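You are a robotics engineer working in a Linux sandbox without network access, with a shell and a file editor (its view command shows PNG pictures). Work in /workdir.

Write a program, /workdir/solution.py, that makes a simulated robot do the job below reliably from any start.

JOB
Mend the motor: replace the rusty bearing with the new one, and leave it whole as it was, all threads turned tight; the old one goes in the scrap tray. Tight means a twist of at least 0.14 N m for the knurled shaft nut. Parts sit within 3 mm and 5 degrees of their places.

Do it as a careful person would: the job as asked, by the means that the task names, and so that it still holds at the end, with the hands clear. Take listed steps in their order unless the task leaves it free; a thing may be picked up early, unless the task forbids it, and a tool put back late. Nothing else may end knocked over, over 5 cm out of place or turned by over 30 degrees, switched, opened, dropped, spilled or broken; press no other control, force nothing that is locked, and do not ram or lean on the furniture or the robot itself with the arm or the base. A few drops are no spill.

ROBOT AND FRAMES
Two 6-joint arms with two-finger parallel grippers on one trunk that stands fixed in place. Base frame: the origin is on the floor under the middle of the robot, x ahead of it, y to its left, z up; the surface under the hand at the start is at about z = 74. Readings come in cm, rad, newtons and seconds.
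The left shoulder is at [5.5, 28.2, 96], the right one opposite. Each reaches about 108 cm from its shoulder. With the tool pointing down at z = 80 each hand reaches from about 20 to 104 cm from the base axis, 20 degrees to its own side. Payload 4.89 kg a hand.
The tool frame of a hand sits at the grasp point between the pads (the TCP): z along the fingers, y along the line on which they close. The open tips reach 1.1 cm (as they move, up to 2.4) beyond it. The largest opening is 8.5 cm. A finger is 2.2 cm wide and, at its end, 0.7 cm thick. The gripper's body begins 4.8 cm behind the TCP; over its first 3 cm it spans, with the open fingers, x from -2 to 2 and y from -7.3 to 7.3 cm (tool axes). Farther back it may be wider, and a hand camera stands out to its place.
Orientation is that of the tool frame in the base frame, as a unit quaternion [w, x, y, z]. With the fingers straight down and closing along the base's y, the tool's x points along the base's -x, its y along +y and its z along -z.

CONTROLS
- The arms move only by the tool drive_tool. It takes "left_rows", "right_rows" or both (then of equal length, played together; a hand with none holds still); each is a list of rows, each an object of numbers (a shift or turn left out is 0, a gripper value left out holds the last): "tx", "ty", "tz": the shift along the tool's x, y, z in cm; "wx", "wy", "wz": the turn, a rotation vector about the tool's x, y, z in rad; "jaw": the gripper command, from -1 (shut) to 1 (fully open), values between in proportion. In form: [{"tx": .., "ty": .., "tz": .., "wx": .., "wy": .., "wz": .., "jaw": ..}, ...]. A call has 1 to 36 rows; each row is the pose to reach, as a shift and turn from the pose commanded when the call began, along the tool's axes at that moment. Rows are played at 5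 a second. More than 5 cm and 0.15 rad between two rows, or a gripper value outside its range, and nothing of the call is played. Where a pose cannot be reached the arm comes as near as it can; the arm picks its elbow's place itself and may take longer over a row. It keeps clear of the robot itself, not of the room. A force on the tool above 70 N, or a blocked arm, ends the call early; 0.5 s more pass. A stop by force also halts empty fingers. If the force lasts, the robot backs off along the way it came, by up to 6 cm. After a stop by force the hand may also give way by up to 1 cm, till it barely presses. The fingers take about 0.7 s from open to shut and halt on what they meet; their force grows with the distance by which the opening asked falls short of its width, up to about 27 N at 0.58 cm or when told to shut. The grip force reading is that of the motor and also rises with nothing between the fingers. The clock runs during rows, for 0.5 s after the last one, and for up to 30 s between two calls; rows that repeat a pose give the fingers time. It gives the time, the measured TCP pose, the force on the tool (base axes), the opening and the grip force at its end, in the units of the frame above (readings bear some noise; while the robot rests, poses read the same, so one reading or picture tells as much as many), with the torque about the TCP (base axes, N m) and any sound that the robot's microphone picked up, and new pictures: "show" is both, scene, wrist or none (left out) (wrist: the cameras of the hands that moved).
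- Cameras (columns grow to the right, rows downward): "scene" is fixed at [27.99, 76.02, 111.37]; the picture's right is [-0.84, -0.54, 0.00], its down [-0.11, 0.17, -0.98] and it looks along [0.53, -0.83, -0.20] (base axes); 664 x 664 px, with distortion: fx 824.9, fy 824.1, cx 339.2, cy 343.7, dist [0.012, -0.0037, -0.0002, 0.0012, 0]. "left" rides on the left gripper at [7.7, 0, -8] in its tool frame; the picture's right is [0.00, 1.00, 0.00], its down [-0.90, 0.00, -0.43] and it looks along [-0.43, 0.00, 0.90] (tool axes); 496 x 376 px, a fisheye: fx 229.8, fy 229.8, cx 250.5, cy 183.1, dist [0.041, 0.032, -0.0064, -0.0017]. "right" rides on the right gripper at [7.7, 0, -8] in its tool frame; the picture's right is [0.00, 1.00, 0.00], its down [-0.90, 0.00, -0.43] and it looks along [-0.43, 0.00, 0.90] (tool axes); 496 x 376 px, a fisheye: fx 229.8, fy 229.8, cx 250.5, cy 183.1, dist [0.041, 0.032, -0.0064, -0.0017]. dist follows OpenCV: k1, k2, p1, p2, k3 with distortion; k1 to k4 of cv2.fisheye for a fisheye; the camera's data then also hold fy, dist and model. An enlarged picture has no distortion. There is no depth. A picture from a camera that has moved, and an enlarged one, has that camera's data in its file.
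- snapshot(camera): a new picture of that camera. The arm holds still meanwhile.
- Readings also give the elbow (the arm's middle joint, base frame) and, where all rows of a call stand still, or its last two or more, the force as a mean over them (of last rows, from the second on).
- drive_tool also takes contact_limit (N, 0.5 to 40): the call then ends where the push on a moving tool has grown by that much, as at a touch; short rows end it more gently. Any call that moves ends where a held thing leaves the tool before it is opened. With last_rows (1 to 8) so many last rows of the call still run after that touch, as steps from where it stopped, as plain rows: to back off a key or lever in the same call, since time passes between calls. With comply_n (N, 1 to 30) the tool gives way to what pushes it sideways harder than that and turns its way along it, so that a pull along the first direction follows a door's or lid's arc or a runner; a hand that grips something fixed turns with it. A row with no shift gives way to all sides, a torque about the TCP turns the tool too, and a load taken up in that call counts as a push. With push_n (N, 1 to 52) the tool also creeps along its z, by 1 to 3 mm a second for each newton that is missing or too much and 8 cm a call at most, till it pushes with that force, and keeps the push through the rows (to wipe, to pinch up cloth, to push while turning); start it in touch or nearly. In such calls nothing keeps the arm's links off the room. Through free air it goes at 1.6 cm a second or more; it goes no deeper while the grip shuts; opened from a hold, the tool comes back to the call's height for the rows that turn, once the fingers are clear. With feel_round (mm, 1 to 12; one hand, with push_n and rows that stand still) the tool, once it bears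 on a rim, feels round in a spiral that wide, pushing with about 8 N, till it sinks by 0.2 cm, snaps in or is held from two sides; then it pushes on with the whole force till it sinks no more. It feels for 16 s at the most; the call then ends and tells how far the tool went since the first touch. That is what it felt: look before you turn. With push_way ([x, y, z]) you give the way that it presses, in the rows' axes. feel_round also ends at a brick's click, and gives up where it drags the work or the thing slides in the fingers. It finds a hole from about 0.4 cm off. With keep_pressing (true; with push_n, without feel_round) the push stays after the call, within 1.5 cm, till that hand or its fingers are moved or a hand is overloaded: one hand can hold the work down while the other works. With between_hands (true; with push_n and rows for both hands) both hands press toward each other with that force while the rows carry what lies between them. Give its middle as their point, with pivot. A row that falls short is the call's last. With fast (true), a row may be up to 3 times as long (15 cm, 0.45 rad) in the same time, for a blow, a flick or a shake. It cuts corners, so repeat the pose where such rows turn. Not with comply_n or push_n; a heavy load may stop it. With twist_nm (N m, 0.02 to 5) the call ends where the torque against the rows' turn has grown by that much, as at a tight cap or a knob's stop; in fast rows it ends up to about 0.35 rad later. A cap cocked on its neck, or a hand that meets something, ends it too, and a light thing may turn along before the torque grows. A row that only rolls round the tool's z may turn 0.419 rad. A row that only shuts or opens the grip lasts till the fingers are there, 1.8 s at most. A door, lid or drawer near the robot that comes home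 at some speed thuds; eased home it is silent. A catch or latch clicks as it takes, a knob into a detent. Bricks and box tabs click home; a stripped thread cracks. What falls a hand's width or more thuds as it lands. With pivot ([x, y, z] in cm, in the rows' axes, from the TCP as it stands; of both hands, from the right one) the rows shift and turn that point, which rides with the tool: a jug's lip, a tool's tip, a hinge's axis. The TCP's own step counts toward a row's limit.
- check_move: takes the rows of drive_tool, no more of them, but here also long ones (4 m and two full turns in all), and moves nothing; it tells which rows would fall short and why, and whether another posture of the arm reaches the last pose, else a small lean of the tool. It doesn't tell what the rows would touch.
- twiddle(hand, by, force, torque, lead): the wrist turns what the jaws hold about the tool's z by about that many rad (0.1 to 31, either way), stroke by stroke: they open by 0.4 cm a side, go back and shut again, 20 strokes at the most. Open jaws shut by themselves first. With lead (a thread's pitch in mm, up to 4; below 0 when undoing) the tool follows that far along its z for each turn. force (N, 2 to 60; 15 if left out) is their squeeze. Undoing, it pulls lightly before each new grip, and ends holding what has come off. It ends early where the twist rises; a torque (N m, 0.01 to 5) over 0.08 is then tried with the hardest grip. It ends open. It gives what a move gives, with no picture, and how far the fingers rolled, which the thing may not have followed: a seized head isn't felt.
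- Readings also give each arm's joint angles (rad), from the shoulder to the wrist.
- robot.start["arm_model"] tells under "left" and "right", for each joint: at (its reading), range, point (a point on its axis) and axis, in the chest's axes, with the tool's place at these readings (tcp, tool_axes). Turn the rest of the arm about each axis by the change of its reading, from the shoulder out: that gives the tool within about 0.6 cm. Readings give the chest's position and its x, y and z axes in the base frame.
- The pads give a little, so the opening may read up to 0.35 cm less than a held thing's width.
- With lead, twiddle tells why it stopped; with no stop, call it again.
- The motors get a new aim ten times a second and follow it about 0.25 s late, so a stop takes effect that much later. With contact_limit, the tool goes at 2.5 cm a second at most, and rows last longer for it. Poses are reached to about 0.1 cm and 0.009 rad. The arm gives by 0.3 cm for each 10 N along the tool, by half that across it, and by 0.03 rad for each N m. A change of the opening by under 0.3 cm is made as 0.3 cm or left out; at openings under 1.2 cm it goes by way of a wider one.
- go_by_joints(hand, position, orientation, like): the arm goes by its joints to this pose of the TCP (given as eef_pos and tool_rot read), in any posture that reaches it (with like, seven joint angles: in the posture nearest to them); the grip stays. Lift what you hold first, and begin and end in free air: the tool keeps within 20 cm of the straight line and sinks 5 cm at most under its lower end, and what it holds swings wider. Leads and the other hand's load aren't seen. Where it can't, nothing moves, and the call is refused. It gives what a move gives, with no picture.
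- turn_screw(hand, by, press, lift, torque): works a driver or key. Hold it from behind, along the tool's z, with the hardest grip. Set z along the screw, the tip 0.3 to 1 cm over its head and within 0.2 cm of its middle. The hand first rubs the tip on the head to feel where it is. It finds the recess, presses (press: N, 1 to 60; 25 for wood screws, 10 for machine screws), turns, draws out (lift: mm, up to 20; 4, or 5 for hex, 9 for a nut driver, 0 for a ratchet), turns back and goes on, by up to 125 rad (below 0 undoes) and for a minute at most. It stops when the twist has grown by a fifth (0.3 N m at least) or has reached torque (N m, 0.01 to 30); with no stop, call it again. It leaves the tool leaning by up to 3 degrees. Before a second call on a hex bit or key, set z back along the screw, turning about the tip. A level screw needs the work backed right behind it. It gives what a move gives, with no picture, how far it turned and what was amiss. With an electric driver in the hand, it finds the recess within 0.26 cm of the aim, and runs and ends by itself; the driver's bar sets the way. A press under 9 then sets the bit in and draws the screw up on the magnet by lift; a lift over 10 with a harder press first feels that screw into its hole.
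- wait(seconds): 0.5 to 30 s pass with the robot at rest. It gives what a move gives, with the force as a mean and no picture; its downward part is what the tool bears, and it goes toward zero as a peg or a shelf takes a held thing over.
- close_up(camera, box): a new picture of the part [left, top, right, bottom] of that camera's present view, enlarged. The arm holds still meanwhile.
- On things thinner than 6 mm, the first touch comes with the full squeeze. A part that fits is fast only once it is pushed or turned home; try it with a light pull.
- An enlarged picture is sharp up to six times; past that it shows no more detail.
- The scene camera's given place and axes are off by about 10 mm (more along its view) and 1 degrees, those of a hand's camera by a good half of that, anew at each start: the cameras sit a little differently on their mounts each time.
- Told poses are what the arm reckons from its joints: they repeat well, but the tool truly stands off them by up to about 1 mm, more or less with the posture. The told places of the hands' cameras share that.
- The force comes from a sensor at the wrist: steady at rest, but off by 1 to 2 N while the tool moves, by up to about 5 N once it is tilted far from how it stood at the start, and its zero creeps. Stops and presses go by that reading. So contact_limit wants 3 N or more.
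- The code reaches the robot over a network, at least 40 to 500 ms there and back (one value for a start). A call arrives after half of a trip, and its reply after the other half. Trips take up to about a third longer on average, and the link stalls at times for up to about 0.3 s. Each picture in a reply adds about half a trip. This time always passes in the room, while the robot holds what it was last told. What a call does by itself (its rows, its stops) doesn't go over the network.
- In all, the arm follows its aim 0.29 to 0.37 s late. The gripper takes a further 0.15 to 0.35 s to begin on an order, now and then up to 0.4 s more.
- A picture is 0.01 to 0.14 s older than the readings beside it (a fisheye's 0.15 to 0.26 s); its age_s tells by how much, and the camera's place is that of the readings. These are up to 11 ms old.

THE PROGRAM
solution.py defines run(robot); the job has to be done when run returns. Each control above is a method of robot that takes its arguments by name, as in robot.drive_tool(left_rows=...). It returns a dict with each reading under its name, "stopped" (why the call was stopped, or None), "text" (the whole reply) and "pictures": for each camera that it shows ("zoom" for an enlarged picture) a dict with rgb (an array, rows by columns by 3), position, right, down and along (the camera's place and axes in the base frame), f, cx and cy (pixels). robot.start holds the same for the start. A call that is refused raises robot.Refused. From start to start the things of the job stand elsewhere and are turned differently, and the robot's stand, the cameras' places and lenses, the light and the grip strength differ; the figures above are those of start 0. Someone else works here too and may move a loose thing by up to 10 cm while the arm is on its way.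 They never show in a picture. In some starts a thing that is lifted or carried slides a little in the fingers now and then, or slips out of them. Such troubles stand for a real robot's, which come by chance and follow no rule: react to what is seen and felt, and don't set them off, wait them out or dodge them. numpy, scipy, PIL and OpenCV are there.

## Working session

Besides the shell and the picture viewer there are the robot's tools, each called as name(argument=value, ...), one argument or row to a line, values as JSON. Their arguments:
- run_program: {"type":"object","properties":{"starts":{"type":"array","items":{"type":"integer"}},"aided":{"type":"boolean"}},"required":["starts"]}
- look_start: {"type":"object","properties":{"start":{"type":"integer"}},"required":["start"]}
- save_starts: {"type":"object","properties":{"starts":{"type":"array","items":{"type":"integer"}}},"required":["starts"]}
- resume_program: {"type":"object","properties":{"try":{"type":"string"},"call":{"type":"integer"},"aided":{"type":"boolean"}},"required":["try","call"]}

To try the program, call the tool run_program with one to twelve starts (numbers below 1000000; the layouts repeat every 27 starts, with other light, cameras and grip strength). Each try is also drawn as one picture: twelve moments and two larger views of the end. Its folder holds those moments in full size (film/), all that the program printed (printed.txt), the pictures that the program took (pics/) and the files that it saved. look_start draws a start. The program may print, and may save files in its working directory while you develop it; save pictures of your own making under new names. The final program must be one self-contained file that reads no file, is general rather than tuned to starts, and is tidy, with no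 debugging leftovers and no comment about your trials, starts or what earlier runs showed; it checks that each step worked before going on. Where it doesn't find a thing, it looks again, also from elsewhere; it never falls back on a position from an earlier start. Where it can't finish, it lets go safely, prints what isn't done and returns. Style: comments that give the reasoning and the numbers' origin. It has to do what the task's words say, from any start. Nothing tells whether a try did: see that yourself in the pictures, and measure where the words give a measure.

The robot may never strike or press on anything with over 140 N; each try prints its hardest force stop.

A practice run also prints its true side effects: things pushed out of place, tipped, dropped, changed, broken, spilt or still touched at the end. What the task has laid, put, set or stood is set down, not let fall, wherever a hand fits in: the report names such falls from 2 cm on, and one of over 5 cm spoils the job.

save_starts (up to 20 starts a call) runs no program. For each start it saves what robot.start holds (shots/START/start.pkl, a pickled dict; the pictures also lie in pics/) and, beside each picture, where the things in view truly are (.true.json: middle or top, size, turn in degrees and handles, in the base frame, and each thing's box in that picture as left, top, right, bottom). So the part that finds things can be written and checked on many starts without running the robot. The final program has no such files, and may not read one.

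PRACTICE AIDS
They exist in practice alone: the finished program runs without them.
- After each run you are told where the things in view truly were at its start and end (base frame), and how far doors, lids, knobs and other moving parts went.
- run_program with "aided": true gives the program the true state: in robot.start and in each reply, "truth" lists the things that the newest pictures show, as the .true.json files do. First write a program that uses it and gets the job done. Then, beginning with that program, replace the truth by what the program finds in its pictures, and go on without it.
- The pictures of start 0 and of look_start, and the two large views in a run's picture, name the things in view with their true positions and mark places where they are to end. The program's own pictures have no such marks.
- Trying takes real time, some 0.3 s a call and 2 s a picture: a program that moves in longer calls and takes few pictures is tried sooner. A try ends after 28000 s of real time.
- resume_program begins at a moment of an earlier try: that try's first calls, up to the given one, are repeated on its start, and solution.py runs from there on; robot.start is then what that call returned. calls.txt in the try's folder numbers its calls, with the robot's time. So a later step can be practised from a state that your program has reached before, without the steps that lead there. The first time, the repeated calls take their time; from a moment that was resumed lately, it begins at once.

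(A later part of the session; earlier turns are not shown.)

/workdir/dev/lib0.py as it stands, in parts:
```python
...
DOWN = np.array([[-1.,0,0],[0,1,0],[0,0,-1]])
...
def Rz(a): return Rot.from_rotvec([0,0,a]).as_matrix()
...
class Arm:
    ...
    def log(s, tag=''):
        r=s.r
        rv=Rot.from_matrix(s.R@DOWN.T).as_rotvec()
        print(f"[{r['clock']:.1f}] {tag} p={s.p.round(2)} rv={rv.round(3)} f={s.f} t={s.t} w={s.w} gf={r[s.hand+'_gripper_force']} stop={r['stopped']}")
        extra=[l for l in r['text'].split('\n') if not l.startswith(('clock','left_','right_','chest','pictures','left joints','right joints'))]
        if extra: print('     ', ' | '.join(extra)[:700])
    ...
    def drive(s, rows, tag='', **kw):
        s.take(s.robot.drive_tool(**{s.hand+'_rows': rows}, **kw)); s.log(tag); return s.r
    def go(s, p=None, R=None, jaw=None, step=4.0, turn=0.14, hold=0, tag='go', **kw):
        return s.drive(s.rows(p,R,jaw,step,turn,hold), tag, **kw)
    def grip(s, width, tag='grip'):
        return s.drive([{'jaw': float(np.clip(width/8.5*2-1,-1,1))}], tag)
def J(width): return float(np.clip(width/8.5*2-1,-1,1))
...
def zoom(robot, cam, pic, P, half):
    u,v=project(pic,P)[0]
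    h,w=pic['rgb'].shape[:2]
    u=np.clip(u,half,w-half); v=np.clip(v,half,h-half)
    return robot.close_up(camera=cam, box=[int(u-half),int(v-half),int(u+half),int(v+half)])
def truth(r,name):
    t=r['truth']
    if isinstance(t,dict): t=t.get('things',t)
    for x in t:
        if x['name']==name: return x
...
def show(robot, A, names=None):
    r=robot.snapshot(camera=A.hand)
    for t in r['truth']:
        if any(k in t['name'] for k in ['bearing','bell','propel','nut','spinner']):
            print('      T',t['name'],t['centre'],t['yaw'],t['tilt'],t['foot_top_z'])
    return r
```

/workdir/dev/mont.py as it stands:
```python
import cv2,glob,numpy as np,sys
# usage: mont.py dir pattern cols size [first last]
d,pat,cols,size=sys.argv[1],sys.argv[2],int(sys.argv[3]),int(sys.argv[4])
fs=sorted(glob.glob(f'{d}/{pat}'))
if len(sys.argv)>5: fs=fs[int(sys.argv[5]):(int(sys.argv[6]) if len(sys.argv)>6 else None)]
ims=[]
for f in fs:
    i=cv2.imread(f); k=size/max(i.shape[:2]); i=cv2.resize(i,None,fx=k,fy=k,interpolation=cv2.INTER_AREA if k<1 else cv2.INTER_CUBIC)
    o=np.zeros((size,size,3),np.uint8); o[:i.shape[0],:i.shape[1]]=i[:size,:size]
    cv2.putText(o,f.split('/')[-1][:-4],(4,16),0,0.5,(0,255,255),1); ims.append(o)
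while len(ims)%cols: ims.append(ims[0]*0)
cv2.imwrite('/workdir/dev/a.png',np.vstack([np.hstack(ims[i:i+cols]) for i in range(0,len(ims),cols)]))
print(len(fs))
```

resume_program(
  try="runs/006_start21",
  call=39,
  aided=true,
)

```text
start 21: the program ran to its end; ended at 283 s after 16 calls; force stops 0; side effects: mend nut is still touched; picture: runs/007_start21/film.png
truly, at the start (base frame, cm): new bearing middle [70.1, 7.9, 74.5], turned -167.0 degrees; motor bell middle [80.5, 7.5, 80.0], turned -90.0 degrees; long propeller middle [80.5, 7.5, 82.4], turned -90.0 degrees; knurled shaft nut middle [80.5, 7.5, 83.7], turned -90.0 degrees; spinner cap middle [80.5, 7.5, 85.6], turned -90.0 degrees; mend scrap top [80.2, -11.8, 74.4], turned 154.0 degrees; scrap tray middle [80.2, -11.8, 75.4], turned 154.0 degrees; round cell middle [64.5, -46.5, 78.1], turned 90.0 degrees; round cell middle [69.5, -46.5, 78.1], turned 90.0 degrees; motor leaflet middle [100.8, 7.9, 88.2], turned -90.0 degrees
truly, at the end (base frame, cm): new bearing middle [70.1, 7.9, 74.5], turned -167.0 degrees; motor bell middle [80.5, 7.5, 80.0], turned -90.0 degrees; long propeller middle [80.5, 7.5, 82.4], turned -90.0 degrees; knurled shaft nut middle [80.5, 7.5, 85.0], turned 41.0 degrees; spinner cap middle [70.1, 20.1, 75.1], turned -90.0 degrees; mend scrap top [80.2, -11.8, 74.4], turned 154.0 degrees; scrap tray middle [80.2, -11.8, 75.4], turned 154.0 degrees; motor leaflet middle [100.8, 7.9, 88.2], turned -90.0 degrees
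[156.8] twiddle p=[80.51  7.49 86.17] rv=[-0.02  -0.006 -0.016] f=[ 0.  -0.2  0.3] t=[ 0.04  0.01 -0.02] w=4.49 gf=0.0 stop=None
      fingers rolled: -6.283 | strokes: 4
      T new bearing [70.1, 7.9, 74.5] -167.0 0 [74.0, 75.0]
      T motor bell [80.5, 7.5, 80.0] -90.0 0 [78.2, 81.8]
      T long propeller [80.5, 7.5, 82.4] -90.0 0 [81.8, 83.0]
      T knurled shaft nut [80.5, 7.5, 84.1] -92.0 0 [83.4, 84.8]
      T spinner cap [70.1, 20.1, 75.1] -90.0 0 [74.0, 76.3]
[195.0] twiddle p=[80.46  7.53 86.34] rv=[-0.026 -0.004 -0.026] f=[-0.1  0.   0.3] t=[ 0.01  0.02 -0.02] w=4.49 gf=0.1 stop=None
      fingers rolled: -6.283 | strokes: 4
      T new bearing [70.1, 7.9, 74.5] -167.0 0 [74.0, 75.0]
      T motor bell [80.5, 7.5, 80.0] -90.0 0 [78.2, 81.8]
      T long propeller [80.5, 7.5, 82.4] -90.0 0 [81.8, 83.0]
      T knurled shaft nut [80.5, 7.5, 84.2] -93.0 0 [83.5, 84.9]
      T spinner cap [70.1, 20.1, 75.1] -90.0 0 [74.0, 76.3]
[234.8] twiddle p=[80.45  7.53 86.44] rv=[-0.032 -0.006 -0.036] f=[0.1 0.  0. ] t=[-0.02  0.02 -0.03] w=4.49 gf=0.1 stop=None
      fingers rolled: -6.283 | strokes: 4
      T new bearing [70.1, 7.9, 74.5] -167.0 0 [74.0, 75.0]
      T motor bell [80.5, 7.5, 80.0] -90.0 0 [78.2, 81.8]
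      T long propeller [80.5, 7.5, 82.4] -90.0 0 [81.8, 83.0]
      T knurled shaft nut [80.5, 7.5, 84.4] -95.0 0 [83.7, 85.1]
      T spinner cap [70.1, 20.1, 75.1] -90.0 0 [74.0, 76.3]
[273.2] twiddle p=[80.43  7.53 86.56] rv=[-0.036 -0.006 -0.04 ] f=[ 0.1 -0.1  0.2] t=[ 0.01  0.03 -0.01] w=4.49 gf=0.0 stop=None
      fingers rolled: -6.283 | strokes: 4
      T new bearing [70.1, 7.9, 74.5] -167.0 0 [74.0, 75.0]
      T motor bell [80.5, 7.5, 80.0] -90.0 0 [78.2, 81.8]
      T long propeller [80.5, 7.5, 82.4] -90.0 0 [81.8, 83.0]
      T knurled shaft nut [80.5, 7.5, 84.5] -99.0 0 [83.8, 85.2]
      T spinner cap [70.1, 20.1, 75.1] -90.0 0 [74.0, 76.3]
[282.5] twiddle p=[80.48  7.51 87.13] rv=[-0.023  0.039  2.4  ] f=[ 0.  -0.1 -0.3] t=[ 0.02  0.02 -0.04] w=2.99 gf=38.2 stop=it has come off its thread and is still held
      fingers rolled: -2.443 | strokes: 2 | stopped: it has come off its thread and is still held
      T new bearing [70.1, 7.9, 74.5] -167.0 0 [74.0, 75.0]
      T motor bell [80.5, 7.5, 80.0] -90.0 0 [78.2, 81.8]
      T long propeller [80.5, 7.5, 82.4] -90.0 0 [81.8, 83.0]
      T knurled shaft nut [80.5, 7.5, 85.0] 41.0 3 [84.2, 85.9]
      T spinner cap [70.1, 20.1, 75.1] -90.0 0 [74.0, 76.3]
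```

```bash
cd /workdir; tail -5 runs/006_start21/calls.txt; ls runs
```

```text
35 78.9 s close_up
36 79.0 s snapshot
37 118.0 s twiddle
38 118.1 s close_up
39 118.2 s snapshot
002_start1
004_start21
005_start21
006_start21
007_start21
```

```bash
cd /workdir; cat dev/lib0.py - > solution.py <<'E'
def run(robot):
    L=Arm(robot,'left'); Rr=Arm(robot,'right')
    M=np.array([80.5,7.5,0])
    Z=np.array([0,0,1.])
    side=robot.snapshot(camera='right')['pictures']['right']
    def look(z=84,half=50): zoom(robot,'right',side,M+Z*z,half)
    def wrist(z,half=50):
        pic=robot.snapshot(camera='left')['pictures']['left']; zoom(robot,'left',pic,M+Z*z,half)
    def put(xy,z,w,R=DOWN):
        L.go([xy[0],xy[1],L.p[2]],R)
        L.go([xy[0],xy[1],z+0.6],R)
        L.go([xy[0],xy[1],z-0.5],R,step=0.1,contact_limit=3,tag='set')
        L.grip(w)
        L.go([xy[0],xy[1],92],R)
    L.go(M+Z*90,Rz(2.4)@DOWN,step=0.4)
    L.go(M+Z*90,DOWN)
    look(); wrist(86)
    put([70,27],76.7,4.5)
    R9=Rz(-np.pi/2)@DOWN
    L.go(M+Z*92,DOWN,jaw=J(4.5)); wrist(84)
    L.go(M+Z*92,R9)
    L.go(M+Z*84.4,R9,step=1,hold=1)
    L.grip(0); look(); wrist(83)
    for i in range(3): L.go(L.p+Z*0.2,tag='pull')
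    L.go(M+Z*90,R9,step=0.4)
    look(); wrist(86); show(robot,L)
    L.go(M+Z*92,R9)
    put([78,34],76.6,4.5,R9)
    L.go(M+Z*92,DOWN,jaw=1); wrist(82)
    L.go(M+Z*81.5,DOWN,step=1,hold=1)
    L.grip(0); look(81); wrist(82)
    for i in range(6): L.go(L.p+Z*0.3,tag='pull')
    L.go(M+Z*91,DOWN,step=0.4)
    look(84,70); wrist(86,80); show(robot,L)
    put([70,36],77.3,8.5)
    L.go(M+Z*92,DOWN,jaw=1); wrist(82)
    look(82,50); show(robot,L)
E
```

```text
(no output)
```

resume_program(
  try="runs/007_start21",
  call=55,
  aided=true,
)

```text
start 21: the program ran to its end; ended at 356 s after 63 calls; force stops 0; side effects: none; picture: runs/008_start21/film.png
truly, at the start (base frame, cm): new bearing middle [70.1, 7.9, 74.5], turned -167.0 degrees; motor bell middle [80.5, 7.5, 80.0], turned -90.0 degrees; long propeller middle [80.5, 7.5, 82.4], turned -90.0 degrees; knurled shaft nut middle [80.5, 7.5, 83.7], turned -90.0 degrees; spinner cap middle [80.5, 7.5, 85.6], turned -90.0 degrees; mend scrap top [80.2, -11.8, 74.4], turned 154.0 degrees; scrap tray middle [80.2, -11.8, 75.4], turned 154.0 degrees; round cell middle [64.5, -46.5, 78.1], turned 90.0 degrees; round cell middle [69.5, -46.5, 78.1], turned 90.0 degrees; motor leaflet middle [100.8, 7.9, 88.2], turned -90.0 degrees
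truly, at the end (base frame, cm): new bearing middle [70.1, 7.9, 74.5], turned -167.0 degrees; motor bell middle [70.0, 36.0, 75.8], turned -90.0 degrees; long propeller middle [78.0, 33.9, 74.6], turned -90.0 degrees; knurled shaft nut middle [70.0, 27.0, 74.7], turned -97.0 degrees; spinner cap middle [70.1, 20.1, 75.1], turned -90.0 degrees; rusty bearing middle [80.5, 7.5, 80.7], turned -90.0 degrees; mend scrap top [80.2, -11.8, 74.4], turned 154.0 degrees; scrap tray middle [80.2, -11.8, 75.4], turned 154.0 degrees; motor leaflet middle [100.8, 7.9, 88.2], turned -90.0 degrees; link frame middle [80.5, -54.0, 74.8], turned -90.0 degrees
 -0.002] f=[ 0.3  0.1 -0.7] t=[-0.03  0.04 -0.01] w=5.48 gf=37.3 stop=None
[336.9] pull p=[80.52  7.51 82.38] rv=[-0.002  0.002 -0.002] f=[ 0.1 -0.2 -0.9] t=[0.03 0.02 0.  ] w=5.48 gf=37.7 stop=None
[337.7] pull p=[80.51  7.52 82.68] rv=[ 0.     0.002 -0.002] f=[ 0.1 -0.3 -1.2] t=[ 0.03  0.03 -0.01] w=5.48 gf=37.7 stop=None
[338.6] pull p=[80.53  7.52 82.97] rv=[ 0.     0.002 -0.002] f=[ 0.1 -0.4 -1. ] t=[0.07 0.03 0.  ] w=5.48 gf=37.2 stop=None
[339.4] pull p=[80.51  7.52 83.29] rv=[ 0.     0.002 -0.002] f=[ 0.   0.  -1.1] t=[-0.01  0.03 -0.01] w=5.48 gf=37.3 stop=None
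[344.1] go p=[80.54  7.52 90.96] rv=[ 0.     0.002 -0.002] f=[ 0.2 -0.3 -1. ] t=[ 0.03  0.04 -0.03] w=5.48 gf=37.7 stop=None
      T new bearing [70.1, 7.9, 74.5] -167.0 0 [74.0, 75.0]
      T motor bell [80.5, 7.5, 89.5] -90.0 0 [87.7, 91.3]
      T long propeller [78.0, 33.9, 74.6] -90.0 0 [74.0, 75.2]
      T knurled shaft nut [70.0, 27.0, 74.7] -97.0 0 [74.0, 75.4]
      T spinner cap [70.1, 20.1, 75.1] -90.0 0 [74.0, 76.3]
      T rusty bearing [80.5, 7.5, 80.7] -90.0 0 [80.2, 81.2]
[346.8] go p=[69.89 35.94 91.02] rv=[ 0.    -0.008 -0.002] f=[-0.2 -0.5 -0.9] t=[ 0.06 -0.01 -0.01] w=5.48 gf=37.3 stop=None
[348.2] go p=[69.98 36.05 77.9 ] rv=[ 0.    -0.002 -0.002] f=[ 0.  0. -1.] t=[-0.01  0.02  0.02] w=5.48 gf=37.2 stop=None
[350.5] set p=[70.02 36.01 77.29] rv=[ 0.     0.    -0.002] f=[ 0.1 -0.1  0.4] t=[-0.01  0.06  0.02] w=5.48 gf=37.6 stop=stopped in row 9 (left hand): the force on the tool changed by as much as was asked; the commanded pose now lies on the row's line, as far along as the tool got
      stopped in row 9 (left hand): the force on the tool changed by as much as was asked; the commanded pose now lies on the row's line, as far along as the tool got
[351.9] grip p=[70.03 36.01 77.29] rv=[0.    0.008 0.008] f=[ 0.1 -0.2  0.3] t=[0.   0.04 0.02] w=8.51 gf=0.0 stop=None
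[353.4] go p=[69.93 36.   91.97] rv=[ 0.     0.    -0.002] f=[ 0.2 -0.1 -0.3] t=[-0.01  0.05 -0.02] w=8.51 gf=0.1 stop=None
[355.6] go p=[80.45  7.44 91.98] rv=[ 0.002  0.002 -0.002] f=[ 0.  -0.2 -0.4] t=[0.04 0.01 0.  ] w=8.51 gf=0.0 stop=None
      T new bearing [70.1, 7.9, 74.5] -167.0 0 [74.0, 75.0]
      T motor bell [70.0, 36.0, 75.8] -90.0 0 [74.0, 77.6]
      T long propeller [78.0, 33.9, 74.6] -90.0 0 [74.0, 75.2]
      T knurled shaft nut [70.0, 27.0, 74.7] -97.0 0 [74.0, 75.4]
      T spinner cap [70.1, 20.1, 75.1] -90.0 0 [74.0, 76.3]
      T rusty bearing [80.5, 7.5, 80.7] -90.0 0 [80.2, 81.2]
```

```bash
cd /workdir; tail -1 runs/008_start21/calls.txt; cut -c1-170 runs/008_start21/printed.txt | grep -v "^ *stopped"; python3 dev/mont.py runs/008_start21/pics '*zoom.png' 4 400
```

```text
118 356.0 s snapshot
[285.0] go p=[80.51  7.49 90.01] rv=[0.    0.003 2.401] f=[-0.2 -0.2 -0.2] t=[ 0.03 -0.01 -0.03] w=2.99 gf=37.4 stop=None
[289.3] go p=[80.53  7.52 90.01] rv=[-0.002 -0.002  0.004] f=[ 0.  -0.5  0. ] t=[ 0.06  0.05 -0.01] w=2.99 gf=37.9 stop=None
[292.3] go p=[70.05 27.01 90.12] rv=[ 0.004  0.004 -0.004] f=[ 0.1 -0.3 -0.2] t=[0.04 0.02 0.  ] w=2.99 gf=38.0 stop=None
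[294.6] go p=[69.98 27.08 77.25] rv=[0.002 0.    0.006] f=[ 0.1 -0.3  0. ] t=[ 0.06  0.05 -0.01] w=2.99 gf=37.8 stop=None
[296.8] set p=[69.99 26.95 76.8 ] rv=[ 0.002  0.    -0.004] f=[0.2 0.  0.7] t=[ 0.    0.02 -0.01] w=2.99 gf=37.8 stop=stopped in row 8 (left hand): the force on the tool 
[298.1] grip p=[69.99 26.95 76.8 ] rv=[ 0.002  0.    -0.004] f=[0.  0.  0.4] t=[ 0.01 -0.01  0.  ] w=4.49 gf=0.1 stop=None
[299.5] go p=[69.95 27.11 91.96] rv=[-0.006 -0.004  0.004] f=[ 0.   0.  -0.2] t=[ 0.02  0.04 -0.04] w=4.49 gf=0.1 stop=None
[301.6] go p=[80.46  7.48 91.92] rv=[ 0.004  0.006 -0.004] f=[ 0.1 -0.1 -0.1] t=[0.01 0.04 0.01] w=4.49 gf=0.2 stop=None
[304.9] go p=[80.52  7.49 92.  ] rv=[ 0.002  0.    -1.568] f=[ 0.1 -0.5  0.4] t=[0.07 0.02 0.  ] w=4.49 gf=0.1 stop=None
[307.3] go p=[80.5   7.49 84.47] rv=[ 0.002  0.002 -1.574] f=[-0.2 -0.2  0.3] t=[ 0.06 -0.01 -0.01] w=4.49 gf=0.0 stop=None
[309.4] grip p=[80.5   7.46 84.48] rv=[-0.002 -0.002 -1.572] f=[ 0.1 -0.2  0.1] t=[0.04 0.04 0.  ] w=2.6 gf=37.8 stop=None
[310.5] pull p=[80.51  7.47 84.64] rv=[-0.002 -0.002 -1.572] f=[-0.1  0.1  0. ] t=[ 0.    0.   -0.01] w=2.6 gf=38.0 stop=None
[311.4] pull p=[80.52  7.49 84.86] rv=[-0.002 -0.002 -1.572] f=[-0.2 -0.1 -0.3] t=[ 0.   -0.02 -0.01] w=2.6 gf=37.6 stop=None
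[312.3] pull p=[80.5   7.48 85.03] rv=[-0.002 -0.002 -1.572] f=[ 0.1 -0.2 -0.3] t=[ 0.01  0.01 -0.02] w=2.6 gf=37.3 stop=None
[315.5] go p=[80.55  7.47 90.  ] rv=[-0.002 -0.002 -1.572] f=[ 0.   0.  -0.1] t=[ 0.01  0.01 -0.02] w=2.6 gf=38.0 stop=None
      T new bearing [70.1, 7.9, 74.5] -167.0 0 [74.0, 75.0]
      T motor bell [80.5, 7.5, 80.0] -90.0 0 [78.2, 81.8]
      T long propeller [80.5, 7.5, 87.9] -90.0 0 [87.3, 88.5]
      T knurled shaft nut [70.0, 27.0, 74.7] -97.0 0 [74.0, 75.4]
      T spinner cap [70.1, 20.1, 75.1] -90.0 0 [74.0, 76.3]
[316.8] go p=[80.44  7.59 92.02] rv=[-0.002 -0.002 -1.572] f=[-0.1 -0.4 -0.4] t=[ 0.03  0.03 -0.01] w=2.6 gf=37.4 stop=None
[318.9] go p=[77.96 33.97 92.15] rv=[ 0.007  0.002 -1.568] f=[ 0.  -0.3  0. ] t=[ 0.04  0.02 -0.02] w=2.6 gf=37.7 stop=None
[320.4] go p=[77.99 33.98 77.25] rv=[ 0.007  0.002 -1.568] f=[ 0.2 -0.4 -0.2] t=[0.04 0.05 0.01] w=2.6 gf=37.8 stop=None
[322.7] set p=[77.99 33.95 76.68] rv=[-0.002 -0.004 -1.568] f=[ 0.3 -0.3  0.5] t=[ 0.02  0.07 -0.01] w=2.6 gf=38.0 stop=stopped in row 9 (left hand): the force on the too
[324.2] grip p=[77.99 33.95 76.68] rv=[-0.002 -0.004 -1.568] f=[ 0.4 -0.1  0.1] t=[0.02 0.08 0.  ] w=4.49 gf=0.0 stop=None
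[325.6] go p=[77.99 34.03 91.96] rv=[-0.004 -0.    -1.574] f=[ 0.1  0.  -0.6] t=[-0.01  0.03  0.  ] w=4.49 gf=0.1 stop=None
[328.7] go p=[80.48  7.5  91.93] rv=[0.002 0.002 0.002] f=[ 0.  -0.1 -0.2] t=[0.   0.01 0.  ] w=8.47 gf=0.1 stop=None
[331.9] go p=[80.5   7.52 81.47] rv=[ 0.     0.002 -0.002] f=[-0.1 -0.1  0.5] t=[ 0.02  0.01 -0.01] w=8.47 gf=0.1 stop=None
[334.0] grip p=[80.5   7.52 81.48] rv=[-0.002  0.002 -0.002] f=[ 0.2 -0.1  0.5] t=[ 0.02  0.04 -0.01] w=5.48 gf=37.6 stop=None
[335.1] pull p=[80.51  7.51 81.75] rv=[ 0.     0.002 -0.002] f=[ 0.2 -0.1 -0.9] t=[-0.02  0.05  0.  ] w=5.48 gf=37.2 stop=None
[336.0] pull p=[80.48  7.5  82.06] rv=[ 0.     0.002 -0.002] f=[ 0.3  0.1 -0.7] t=[-0.03  0.04 -0.01] w=5.48 gf=37.3 stop=None
[336.9] pull p=[80.52  7.51 82.38] rv=[-0.002  0.002 -0.002] f=[ 0.1 -0.2 -0.9] t=[0.03 0.02 0.  ] w=5.48 gf=37.7 stop=None
[337.7] pull p=[80.51  7.52 82.68] rv=[ 0.     0.002 -0.002] f=[ 0.1 -0.3 -1.2] t=[ 0.03  0.03 -0.01] w=5.48 gf=37.7 stop=None
[338.6] pull p=[80.53  7.52 82.97] rv=[ 0.     0.002 -0.002] f=[ 0.1 -0.4 -1. ] t=[0.07 0.03 0.  ] w=5.48 gf=37.2 stop=None
[339.4] pull p=[80.51  7.52 83.29] rv=[ 0.     0.002 -0.002] f=[ 0.   0.  -1.1] t=[-0.01  0.03 -0.01] w=5.48 gf=37.3 stop=None
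[344.1] go p=[80.54  7.52 90.96] rv=[ 0.     0.002 -0.002] f=[ 0.2 -0.3 -1. ] t=[ 0.03  0.04 -0.03] w=5.48 gf=37.7 stop=None
      T new bearing [70.1, 7.9, 74.5] -167.0 0 [74.0, 75.0]
      T motor bell [80.5, 7.5, 89.5] -90.0 0 [87.7, 91.3]
      T long propeller [78.0, 33.9, 74.6] -90.0 0 [74.0, 75.2]
      T knurled shaft nut [70.0, 27.0, 74.7] -97.0 0 [74.0, 75.4]
      T spinner cap [70.1, 20.1, 75.1] -90.0 0 [74.0, 76.3]
      T rusty bearing [80.5, 7.5, 80.7] -90.0 0 [80.2, 81.2]
[346.8] go p=[69.89 35.94 91.02] rv=[ 0.    -0.008 -0.002] f=[-0.2 -0.5 -0.9] t=[ 0.06 -0.01 -0.01] w=5.48 gf=37.3 stop=None
[348.2] go p=[69.98 36.05 77.9 ] rv=[ 0.    -0.002 -0.002] f=[ 0.  0. -1.] t=[-0.01  0.02  0.02] w=5.48 gf=37.2 stop=None
[350.5] set p=[70.02 36.01 77.29] rv=[ 0.     0.    -0.002] f=[ 0.1 -0.1  0.4] t=[-0.01  0.06  0.02] w=5.48 gf=37.6 stop=stopped in row 9 (left hand): the force on the to
[351.9] grip p=[70.03 36.01 77.29] rv=[0.    0.008 0.008] f=[ 0.1 -0.2  0.3] t=[0.   0.04 0.02] w=8.51 gf=0.0 stop=None
[353.4] go p=[69.93 36.   91.97] rv=[ 0.     0.    -0.002] f=[ 0.2 -0.1 -0.3] t=[-0.01  0.05 -0.02] w=8.51 gf=0.1 stop=None
[355.6] go p=[80.45  7.44 91.98] rv=[ 0.002  0.002 -0.002] f=[ 0.  -0.2 -0.4] t=[0.04 0.01 0.  ] w=8.51 gf=0.0 stop=None
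      T new bearing [70.1, 7.9, 74.5] -167.0 0 [74.0, 75.0]
      T motor bell [70.0, 36.0, 75.8] -90.0 0 [74.0, 77.6]
      T long propeller [78.0, 33.9, 74.6] -90.0 0 [74.0, 75.2]
      T knurled shaft nut [70.0, 27.0, 74.7] -97.0 0 [74.0, 75.4]
      T spinner cap [70.1, 20.1, 75.1] -90.0 0 [74.0, 76.3]
      T rusty bearing [80.5, 7.5, 80.7] -90.0 0 [80.2, 81.2]
14
```

View /workdir/dev/a.png

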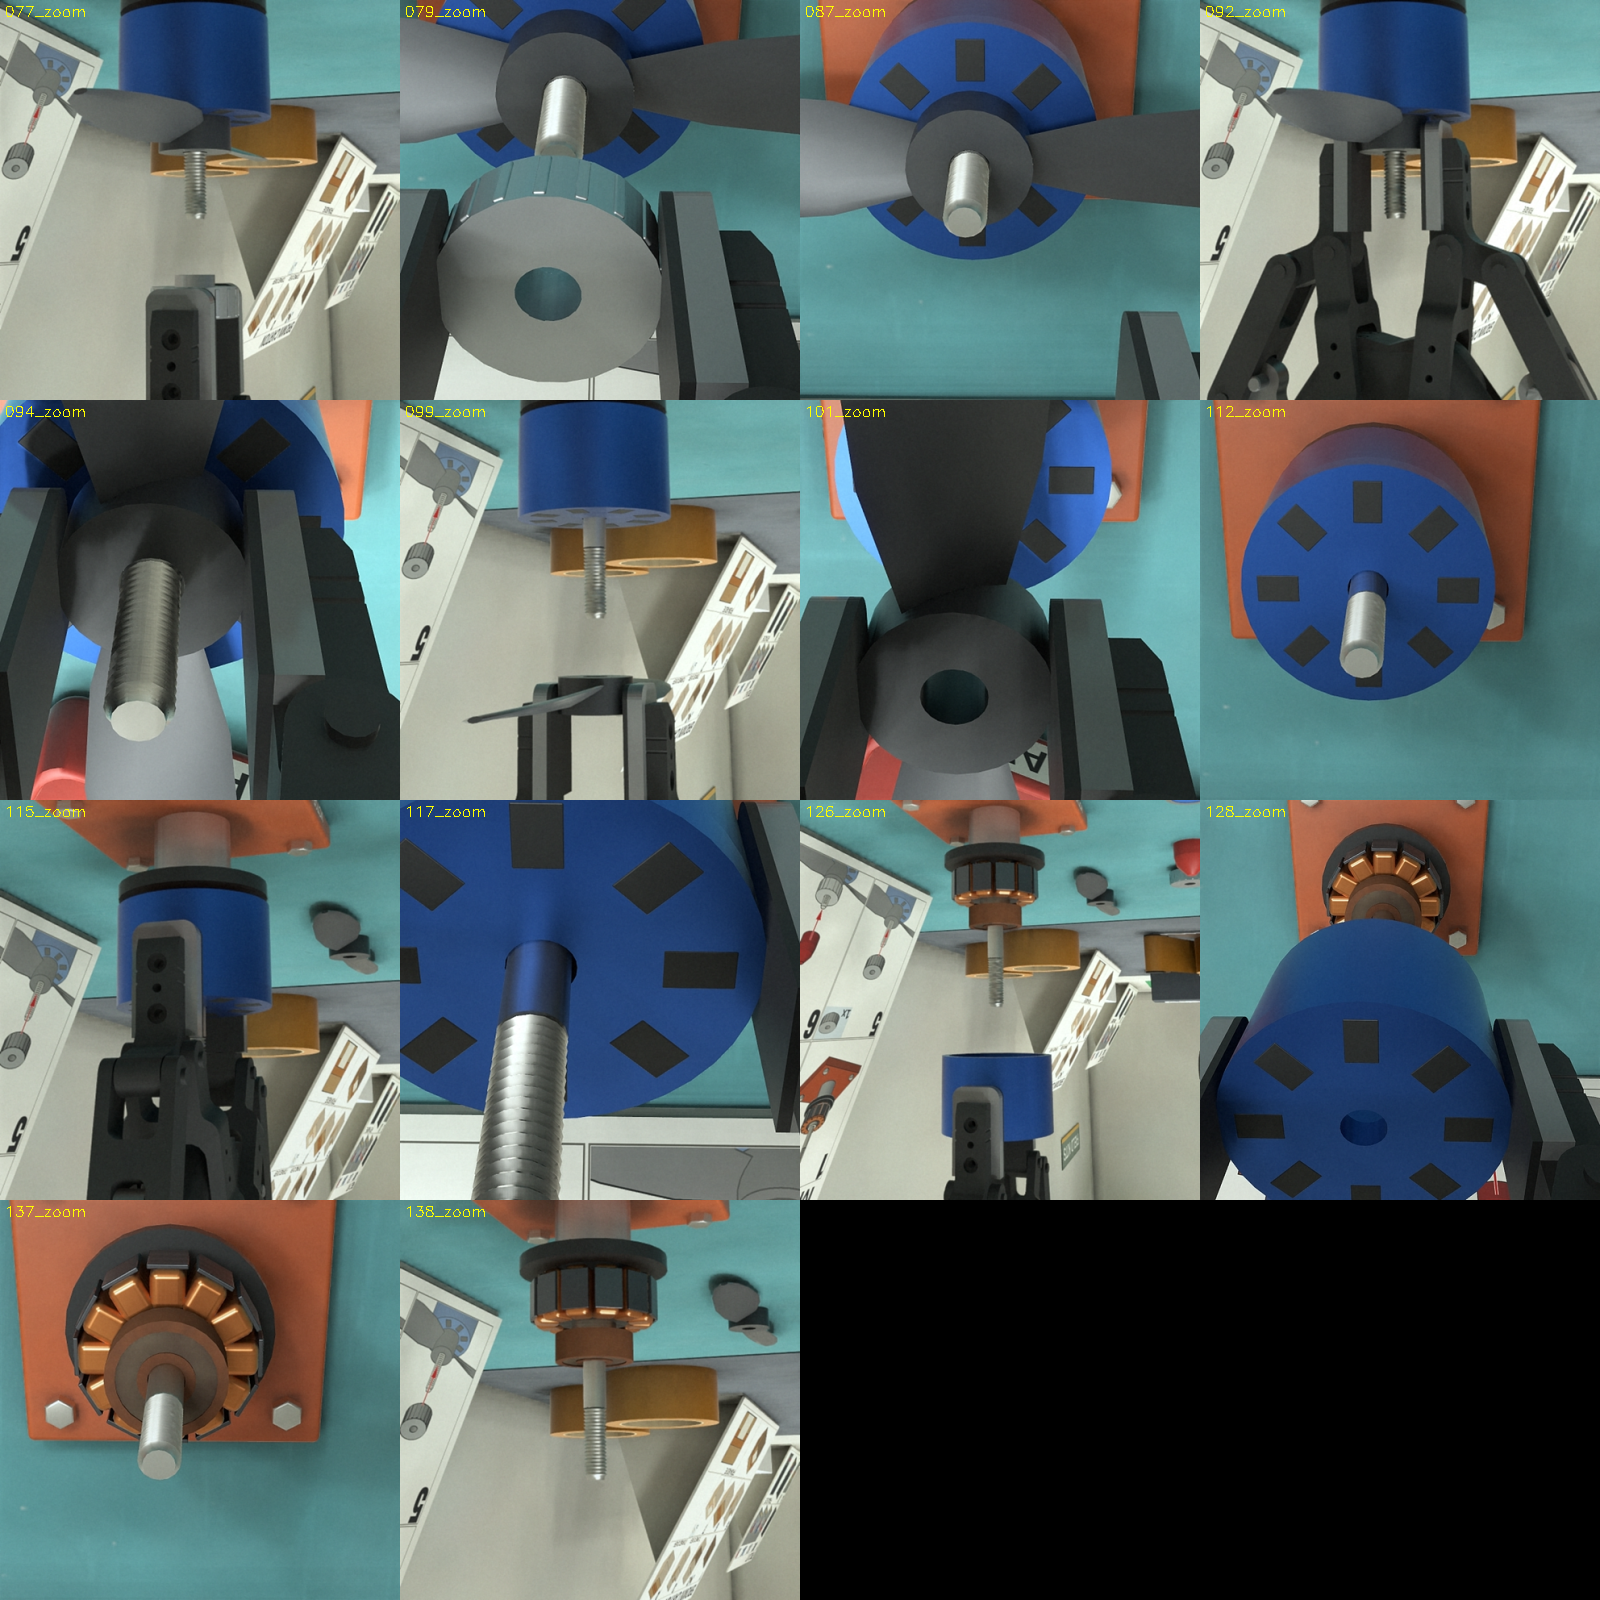

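```bash
cd /workdir; sed -i "s/stop={r\['stopped'\]}/stop={str(r['stopped'])[:60]}/; s/'left joints','right joints'/'left joints','right joints','stopped in'/" dev/lib0.py; cat dev/lib0.py - > solution.py <<'E'
def run(robot):
    L=Arm(robot,'left'); Rr=Arm(robot,'right')
    M=np.array([80.5,7.5,0])
    Z=np.array([0,0,1.])
    def wrist(P,half=50):
        pic=robot.snapshot(camera='left')['pictures']['left']; zoom(robot,'left',pic,P,half)
    def put(xy,z,w,R=DOWN):
        L.go([xy[0],xy[1],L.p[2]],R)
        L.go([xy[0],xy[1],z+0.6],R)
        L.go([xy[0],xy[1],z-0.5],R,step=0.1,contact_limit=3,tag='set')
        L.grip(w)
        L.go([xy[0],xy[1],92],R)
    def pick(xy,z,w,R=DOWN):
        L.go([xy[0],xy[1],92],R,jaw=J(w))
        L.go([xy[0],xy[1],z+6],R); wrist([xy[0],xy[1],75])
        L.go([xy[0],xy[1],z],R,step=1)
        L.grip(0)
        L.go([xy[0],xy[1],92],R)
    def mount(z0,z1,w,R=DOWN,off=[0,0,0]):
        L.go(M+Z*92,R); L.go(M+Z*z0+off,R,step=1,hold=1); wrist(L.p-Z*2,60)
        L.go(M+Z*(z1-0.3)+off,R,step=0.25,contact_limit=5,tag='mount')
        L.grip(w); L.go(M+Z*92,R); show(robot,L)
    Rr.go([55,-35,100],Rz(1.2)@DOWN)
    L.go(M+Z*92,DOWN,jaw=J(4.5))
    L.go(M+Z*82.75,DOWN,step=1,hold=1)
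    L.grip(0)
    for i in range(3): L.go(L.p+Z*0.2,tag='pull')
    L.go(M+Z*90,DOWN,step=0.4); wrist(L.p-Z*2)
    put([80.2,-11.8],77,4.5)
    pick([70.1,7.9],76.55,5)
    mount(88.5,82.75,4.5)
    pick([70,36],77.3,8.5)
    mount(89.5,81.5,8.5,off=[0.1,0,0])
    R9=Rz(-np.pi/2)@DOWN
    pick([78,33.95],76.6,4.5,R9)
    mount(88.5,84.4,4.5,R9,off=[0.1,0,0])
    pick([70,27],76.8,4.5)
    L.go(M+Z*92,DOWN); L.go(M+Z*88.7,DOWN,step=1,hold=1)
    L.go(M+Z*86,DOWN,step=0.2,contact_limit=4,tag='mount'); show(robot,L)
    for x in [(85.5,-27.5),(90,-27.5),(80,-35),(90,-35),(100,22),(95,10),(100,0),(100,45),(65,50),(60,-30),(78,-30)]:
      for z in (76.5,92):
        rows=L.rows([x[0],x[1],z],DOWN,step=100,turn=10)
        print(x,z,robot.check_move(left_rows=rows)['text'][:200])
E
```

```text
(no output)
```

resume_program(
  try="runs/008_start21",
  call=118,
  aided=true,
)

```text
start 21: the program ran to its end; ended at 454 s after 93 calls; force stops 0; side effects: mend nut is still touched; picture: runs/009_start21/film.png
truly, at the start (base frame, cm): new bearing middle [70.1, 7.9, 74.5], turned -167.0 degrees; motor bell middle [80.5, 7.5, 80.0], turned -90.0 degrees; long propeller middle [80.5, 7.5, 82.4], turned -90.0 degrees; knurled shaft nut middle [80.5, 7.5, 83.7], turned -90.0 degrees; spinner cap middle [80.5, 7.5, 85.6], turned -90.0 degrees; mend scrap top [80.2, -11.8, 74.4], turned 154.0 degrees; scrap tray middle [80.2, -11.8, 75.4], turned 154.0 degrees; round cell middle [64.5, -46.5, 78.1], turned 90.0 degrees; round cell middle [69.5, -46.5, 78.1], turned 90.0 degrees; motor leaflet middle [100.8, 7.9, 88.2], turned -90.0 degrees
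truly, at the end (base frame, cm): motor bell middle [80.5, 7.5, 80.0], turned -91.0 degrees; long propeller middle [80.5, 7.5, 82.4], turned -91.0 degrees; knurled shaft nut middle [80.5, 7.5, 84.5], turned -98.0 degrees; spinner cap middle [70.1, 20.1, 75.1], turned -90.0 degrees; rusty bearing middle [80.2, -11.7, 74.9], turned -90.0 degrees; mend scrap top [80.2, -11.8, 74.4], turned 154.0 degrees; motor leaflet middle [100.8, 7.9, 88.2], turned -90.0 degrees; scrap tray middle [80.2, -11.8, 75.4], turned 154.0 degrees; round cell middle [64.5, -46.5, 78.1], turned 90.0 degrees; round cell middle [69.5, -46.5, 78.1], turned 90.0 degrees; round cell middle [64.5, -51.5, 78.1], turned 90.0 degrees; round cell middle [69.5, -51.5, 78.1], turned 90.0 degrees; round cell middle [64.5, -56.5, 78.1], turned 90.0 degrees; cell holder middle [67.0, -54.0, 75.1], turned -90.0 degrees; round cell middle [69.5, -56.5, 78.1], turned 90.0 degrees; round cell middle [64.5, -61.5, 78.1], turned 90.0 degrees
90, -35) 92 left hand would fall short: row 1 (row 1: joint 3 at its end (1 is at the shoulder); short by 29.9 cm and 0.0 rad; no clear posture reaches the last pose from here)
(100, 22) 76.5 left hand would fall short: row 1 (row 1: joint 3 at its end (1 is at the shoulder); short by 6.1 cm and 0.0 rad; no clear posture reaches the last pose from here; it does with the tool turned by [0.0
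(100, 22) 92 left hand would fall short: row 1 (row 1: joint 3 at its end (1 is at the shoulder); short by 8.6 cm and 0.0 rad; no clear posture reaches the last pose from here; it does with the tool turned by [0.0
(95, 10) 76.5 left hand would fall short: row 1 (row 1: joint 3 at its end (1 is at the shoulder); short by 2.9 cm and 0.0 rad; no clear posture reaches the last pose from here; it does with the tool turned by [0.0
(95, 10) 92 left hand would fall short: row 1 (row 1: joint 3 at its end (1 is at the shoulder); short by 4.9 cm and 0.0 rad; no clear posture reaches the last pose from here; it does with the tool turned by [0.0
(100, 0) 76.5 left hand would fall short: row 1 (row 1: joint 3 at its end (1 is at the shoulder); short by 12.0 cm and 0.0 rad; no clear posture reaches the last pose from here)
(100, 0) 92 left hand would fall short: row 1 (row 1: joint 3 at its end (1 is at the shoulder); short by 12.4 cm and 0.0 rad; no clear posture reaches the last pose from here)
(100, 45) 76.5 left hand would fall short: row 1 (row 1: joint 3 at its end (1 is at the shoulder); short by 3.2 cm and 0.0 rad; no clear posture reaches the last pose from here; it does with the tool turned by [0.3
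(100, 45) 92 left hand would fall short: row 1 (row 1: joint 3 at its end (1 is at the shoulder); short by 7.9 cm and 0.0 rad; no clear posture reaches the last pose from here; it does with the tool turned by [0.0
(65, 50) 76.5 every row is in reach
(65, 50) 92 every row is in reach
(60, -30) 76.5 every row is in reach
(60, -30) 92 left hand would fall short: row 1 (row 1: the arm would meet the other arm; short by 3.0 cm and 0.0 rad; no clear posture reaches the last pose from here; it does with the tool turned by [-0.524, 0.0,
(78, -30) 76.5 left hand would fall short: row 1 (row 1: joint 3 at its end (1 is at the shoulder); short by 15.9 cm and 0.0 rad; no clear posture reaches the last pose from here)
(78, -30) 92 left hand would fall short: row 1 (row 1: joint 3 at its end (1 is at the shoulder); short by 17.9 cm and 0.0 rad; no clear posture reaches the last pose from here)
```

```bash
cd /workdir; tail -1 runs/009_start21/calls.txt; cut -c1-170 runs/009_start21/printed.txt | grep -E "pull|mount|set|grip|  T"|head -70; python3 dev/mont.py runs/009_start21/pics '*zoom.png' 4 400
```

```text
211 453.7 s check_move
[364.2] grip p=[80.51  7.48 82.77] rv=[ 0.     0.    -0.002] f=[-0.1  0.3  0.1] t=[-0.03  0.01 -0.01] w=2.79 gf=37.9 stop=None
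[365.1] pull p=[80.49  7.48 82.98] rv=[ 0.     0.    -0.002] f=[ 0.1  0.2 -0.1] t=[-0.03  0.04 -0.03] w=2.79 gf=37.4 stop=None
[365.9] pull p=[80.48  7.47 83.18] rv=[ 0.     0.    -0.002] f=[ 0.1 -0.2 -0.4] t=[ 0.02  0.04 -0.03] w=2.79 gf=37.9 stop=None
[366.8] pull p=[80.5   7.47 83.38] rv=[ 0.     0.    -0.002] f=[ 0.2 -0.1 -0.4] t=[-0.01  0.06 -0.04] w=2.79 gf=37.8 stop=None
[377.0] set p=[ 80.17 -11.76  76.99] rv=[-0.004 -0.002  0.   ] f=[-0.2  0.2  0.8] t=[-0.02  0.06  0.  ] w=2.79 gf=37.3 stop=stopped in row 10 (left hand): the force on th
[378.3] grip p=[ 80.17 -11.76  76.99] rv=[-0.004 -0.002  0.   ] f=[0.  0.3 0.3] t=[-0.05  0.04 -0.01] w=4.49 gf=0.1 stop=None
[386.9] grip p=[70.1   7.95 76.61] rv=[-0.004  0.002  0.   ] f=[ 0.5 -0.4  0.5] t=[0.03 0.09 0.01] w=2.6 gf=37.8 stop=None
[393.1] mount p=[80.6   7.56 87.96] rv=[0.006 0.002 0.   ] f=[ 0.  -0.2  1.3] t=[0.01 0.04 0.  ] w=2.6 gf=37.6 stop=stopped in row 5 (left hand): the force on the tool ch
[394.8] grip p=[80.6   7.56 87.96] rv=[0.006 0.002 0.   ] f=[ 0.2 -0.2  0.5] t=[0.03 0.05 0.01] w=4.51 gf=0.2 stop=None
      T new bearing [80.5, 7.5, 80.7] -160.0 0 [80.2, 81.2]
      T motor bell [70.0, 36.0, 75.8] -90.0 0 [74.0, 77.6]
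      T long propeller [78.0, 33.9, 74.6] -90.0 0 [74.0, 75.2]
      T knurled shaft nut [70.0, 27.0, 74.7] -97.0 0 [74.0, 75.4]
      T spinner cap [70.1, 20.1, 75.1] -90.0 0 [74.0, 76.3]
      T rusty bearing [80.2, -11.7, 74.9] -90.0 0 [74.4, 75.4]
[404.0] grip p=[70.03 35.99 77.34] rv=[0.004 0.004 0.   ] f=[ 0.3 -0.2  0. ] t=[0.02 0.07 0.  ] w=5.48 gf=37.5 stop=None
[415.7] mount p=[80.61  7.48 83.18] rv=[ 0.    -0.004  0.   ] f=[-0.4  0.   0.9] t=[-0.01  0.   -0.01] w=5.48 gf=37.5 stop=stopped in row 29 (left hand): the force on the
[417.1] grip p=[80.61  7.48 83.18] rv=[ 0.    -0.004  0.   ] f=[ 0.2 -0.2  0.3] t=[ 0.01  0.04 -0.01] w=8.51 gf=0.0 stop=None
      T new bearing [80.5, 7.5, 80.7] -160.0 0 [80.2, 81.2]
      T motor bell [80.5, 7.5, 80.0] -91.0 0 [78.2, 81.8]
      T long propeller [78.0, 33.9, 74.6] -90.0 0 [74.0, 75.2]
      T knurled shaft nut [70.0, 27.0, 74.7] -97.0 0 [74.0, 75.4]
      T spinner cap [70.1, 20.1, 75.1] -90.0 0 [74.0, 76.3]
      T rusty bearing [80.2, -11.7, 74.9] -90.0 0 [74.4, 75.4]
[426.3] grip p=[78.03 34.06 76.57] rv=[-0.     0.004 -1.571] f=[0.  0.1 0.3] t=[-0.02  0.02  0.01] w=2.6 gf=37.9 stop=None
[433.4] mount p=[80.56  7.55 87.78] rv=[ 0.002 -0.002 -1.571] f=[-0.4  0.5  0.1] t=[0.01 0.08 0.02] w=2.6 gf=38.0 stop=stopped in row 6 (left hand): the force on the tool
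[434.6] grip p=[80.56  7.54 87.79] rv=[ 0.002 -0.002 -1.571] f=[ 0.2 -0.2  0.3] t=[0.   0.04 0.01] w=4.49 gf=0.1 stop=None
      T new bearing [80.5, 7.5, 80.7] -160.0 0 [80.2, 81.2]
      T motor bell [80.5, 7.5, 80.0] -91.0 0 [78.2, 81.8]
      T long propeller [80.5, 7.5, 82.4] -91.0 0 [81.8, 83.0]
      T knurled shaft nut [70.0, 27.0, 74.7] -97.0 0 [74.0, 75.4]
      T spinner cap [70.1, 20.1, 75.1] -90.0 0 [74.0, 76.3]
      T rusty bearing [80.2, -11.7, 74.9] -90.0 0 [74.4, 75.4]
[444.0] grip p=[70.06 27.07 76.78] rv=[-0.002  0.002 -0.002] f=[ 0.3 -0.2  0.2] t=[ 0.    0.08 -0.01] w=2.99 gf=37.4 stop=None
[452.2] mount p=[80.54  7.48 86.56] rv=[-0.006  0.006  0.   ] f=[0.2 0.  1.1] t=[-0.09  0.06  0.01] w=2.97 gf=38.0 stop=stopped in row 13 (left hand): the force on the to
      T new bearing [80.5, 7.5, 80.7] -160.0 0 [80.2, 81.2]
      T motor bell [80.5, 7.5, 80.0] -91.0 0 [78.2, 81.8]
      T long propeller [80.5, 7.5, 82.4] -91.0 0 [81.8, 83.0]
      T knurled shaft nut [80.5, 7.5, 84.5] -98.0 0 [83.8, 85.2]
      T spinner cap [70.1, 20.1, 75.1] -90.0 0 [74.0, 76.3]
      T rusty bearing [80.2, -11.7, 74.9] -90.0 0 [74.4, 75.4]
8
```

View /workdir/dev/a.png

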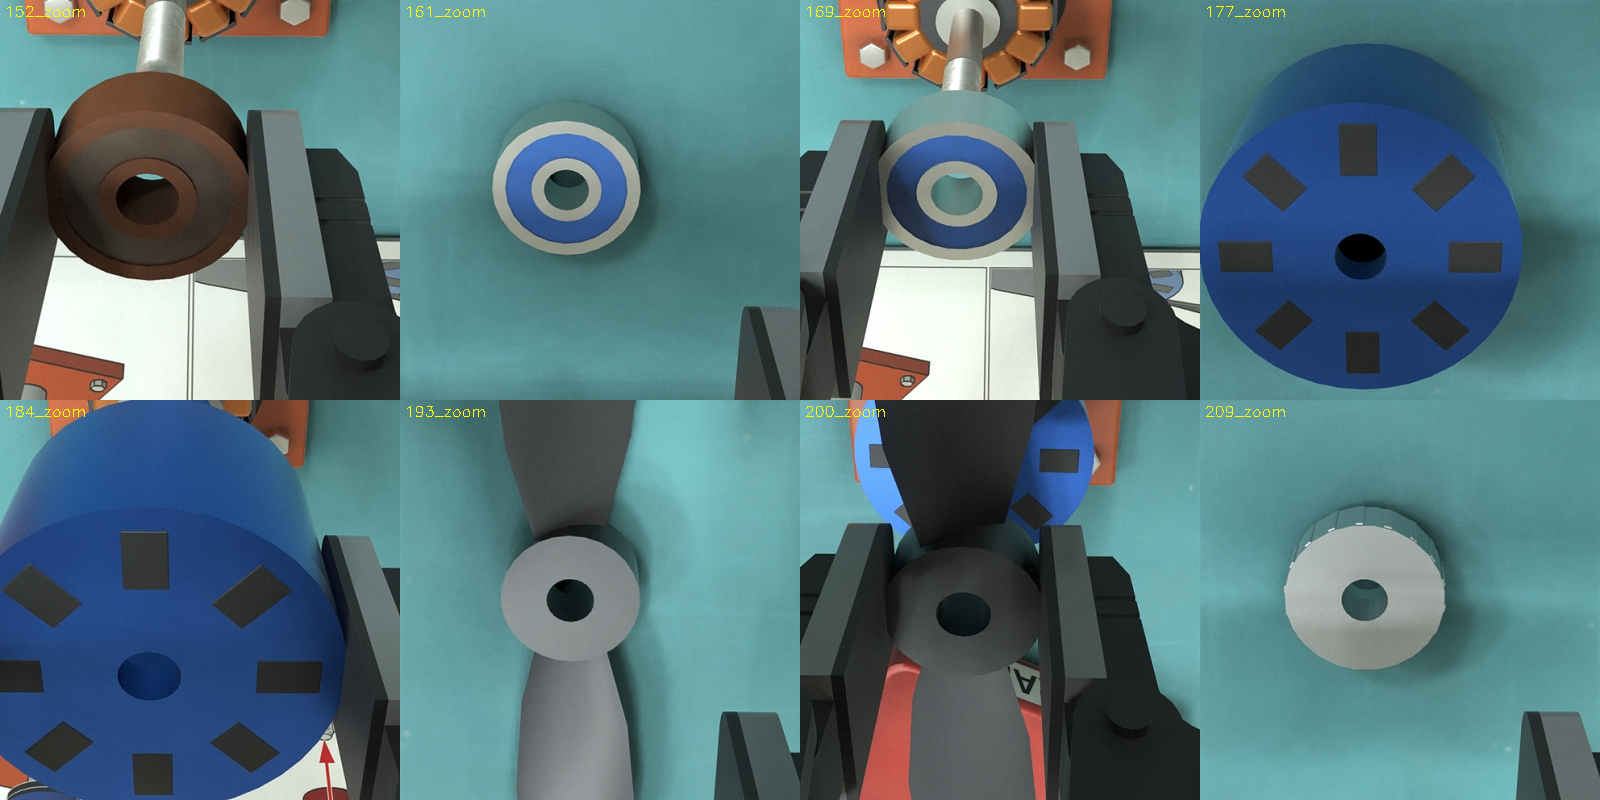

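```bash
cd /workdir; cat dev/lib0.py - > solution.py <<'E'
import time
def run(robot):
    L=Arm(robot,'left')
    M=np.array([80.5,7.5,0])
    Z=np.array([0,0,1.])
    def nut():
        r=robot.snapshot(camera='left'); t=truth(r,'knurled shaft nut'); p=truth(r,'long propeller'); print('   nut',t['centre'],t['yaw'],t['tilt'],'prop',p['yaw'])
    z=86.52
    L.grip(3.9)
    nut()
    def roll(a,step,**kw):
        n=int(np.ceil(abs(a)/step)); return L.drive([{'wz':a*(i+1)/n} for i in range(n)],'roll',**kw)
    for k in range(16):
        t0=time.time()
        if k==0: roll(-1.57,0.41)
        else: roll(-3.14,0.41)
        L.go(M+Z*z,Rz(1.57)@DOWN)
        L.grip(0)
        if k<2: L.go(L.p-Z*0.1,tag='press')
        r=roll(3.14,0.41 if k<10 else 0.06,twist_nm=0.1)
        if r['stopped']: break
        L.grip(3.9)
        if k%2==0 or k>9: nut()
        z-=0.0625
        print('real',time.time()-t0)
    nut()
    for i in range(14):
        L.drive([{'wz':0.03},{'wz':0.03},{'wz':0.03}],'more'); 
    nut()
E
```

```text
(no output)
```

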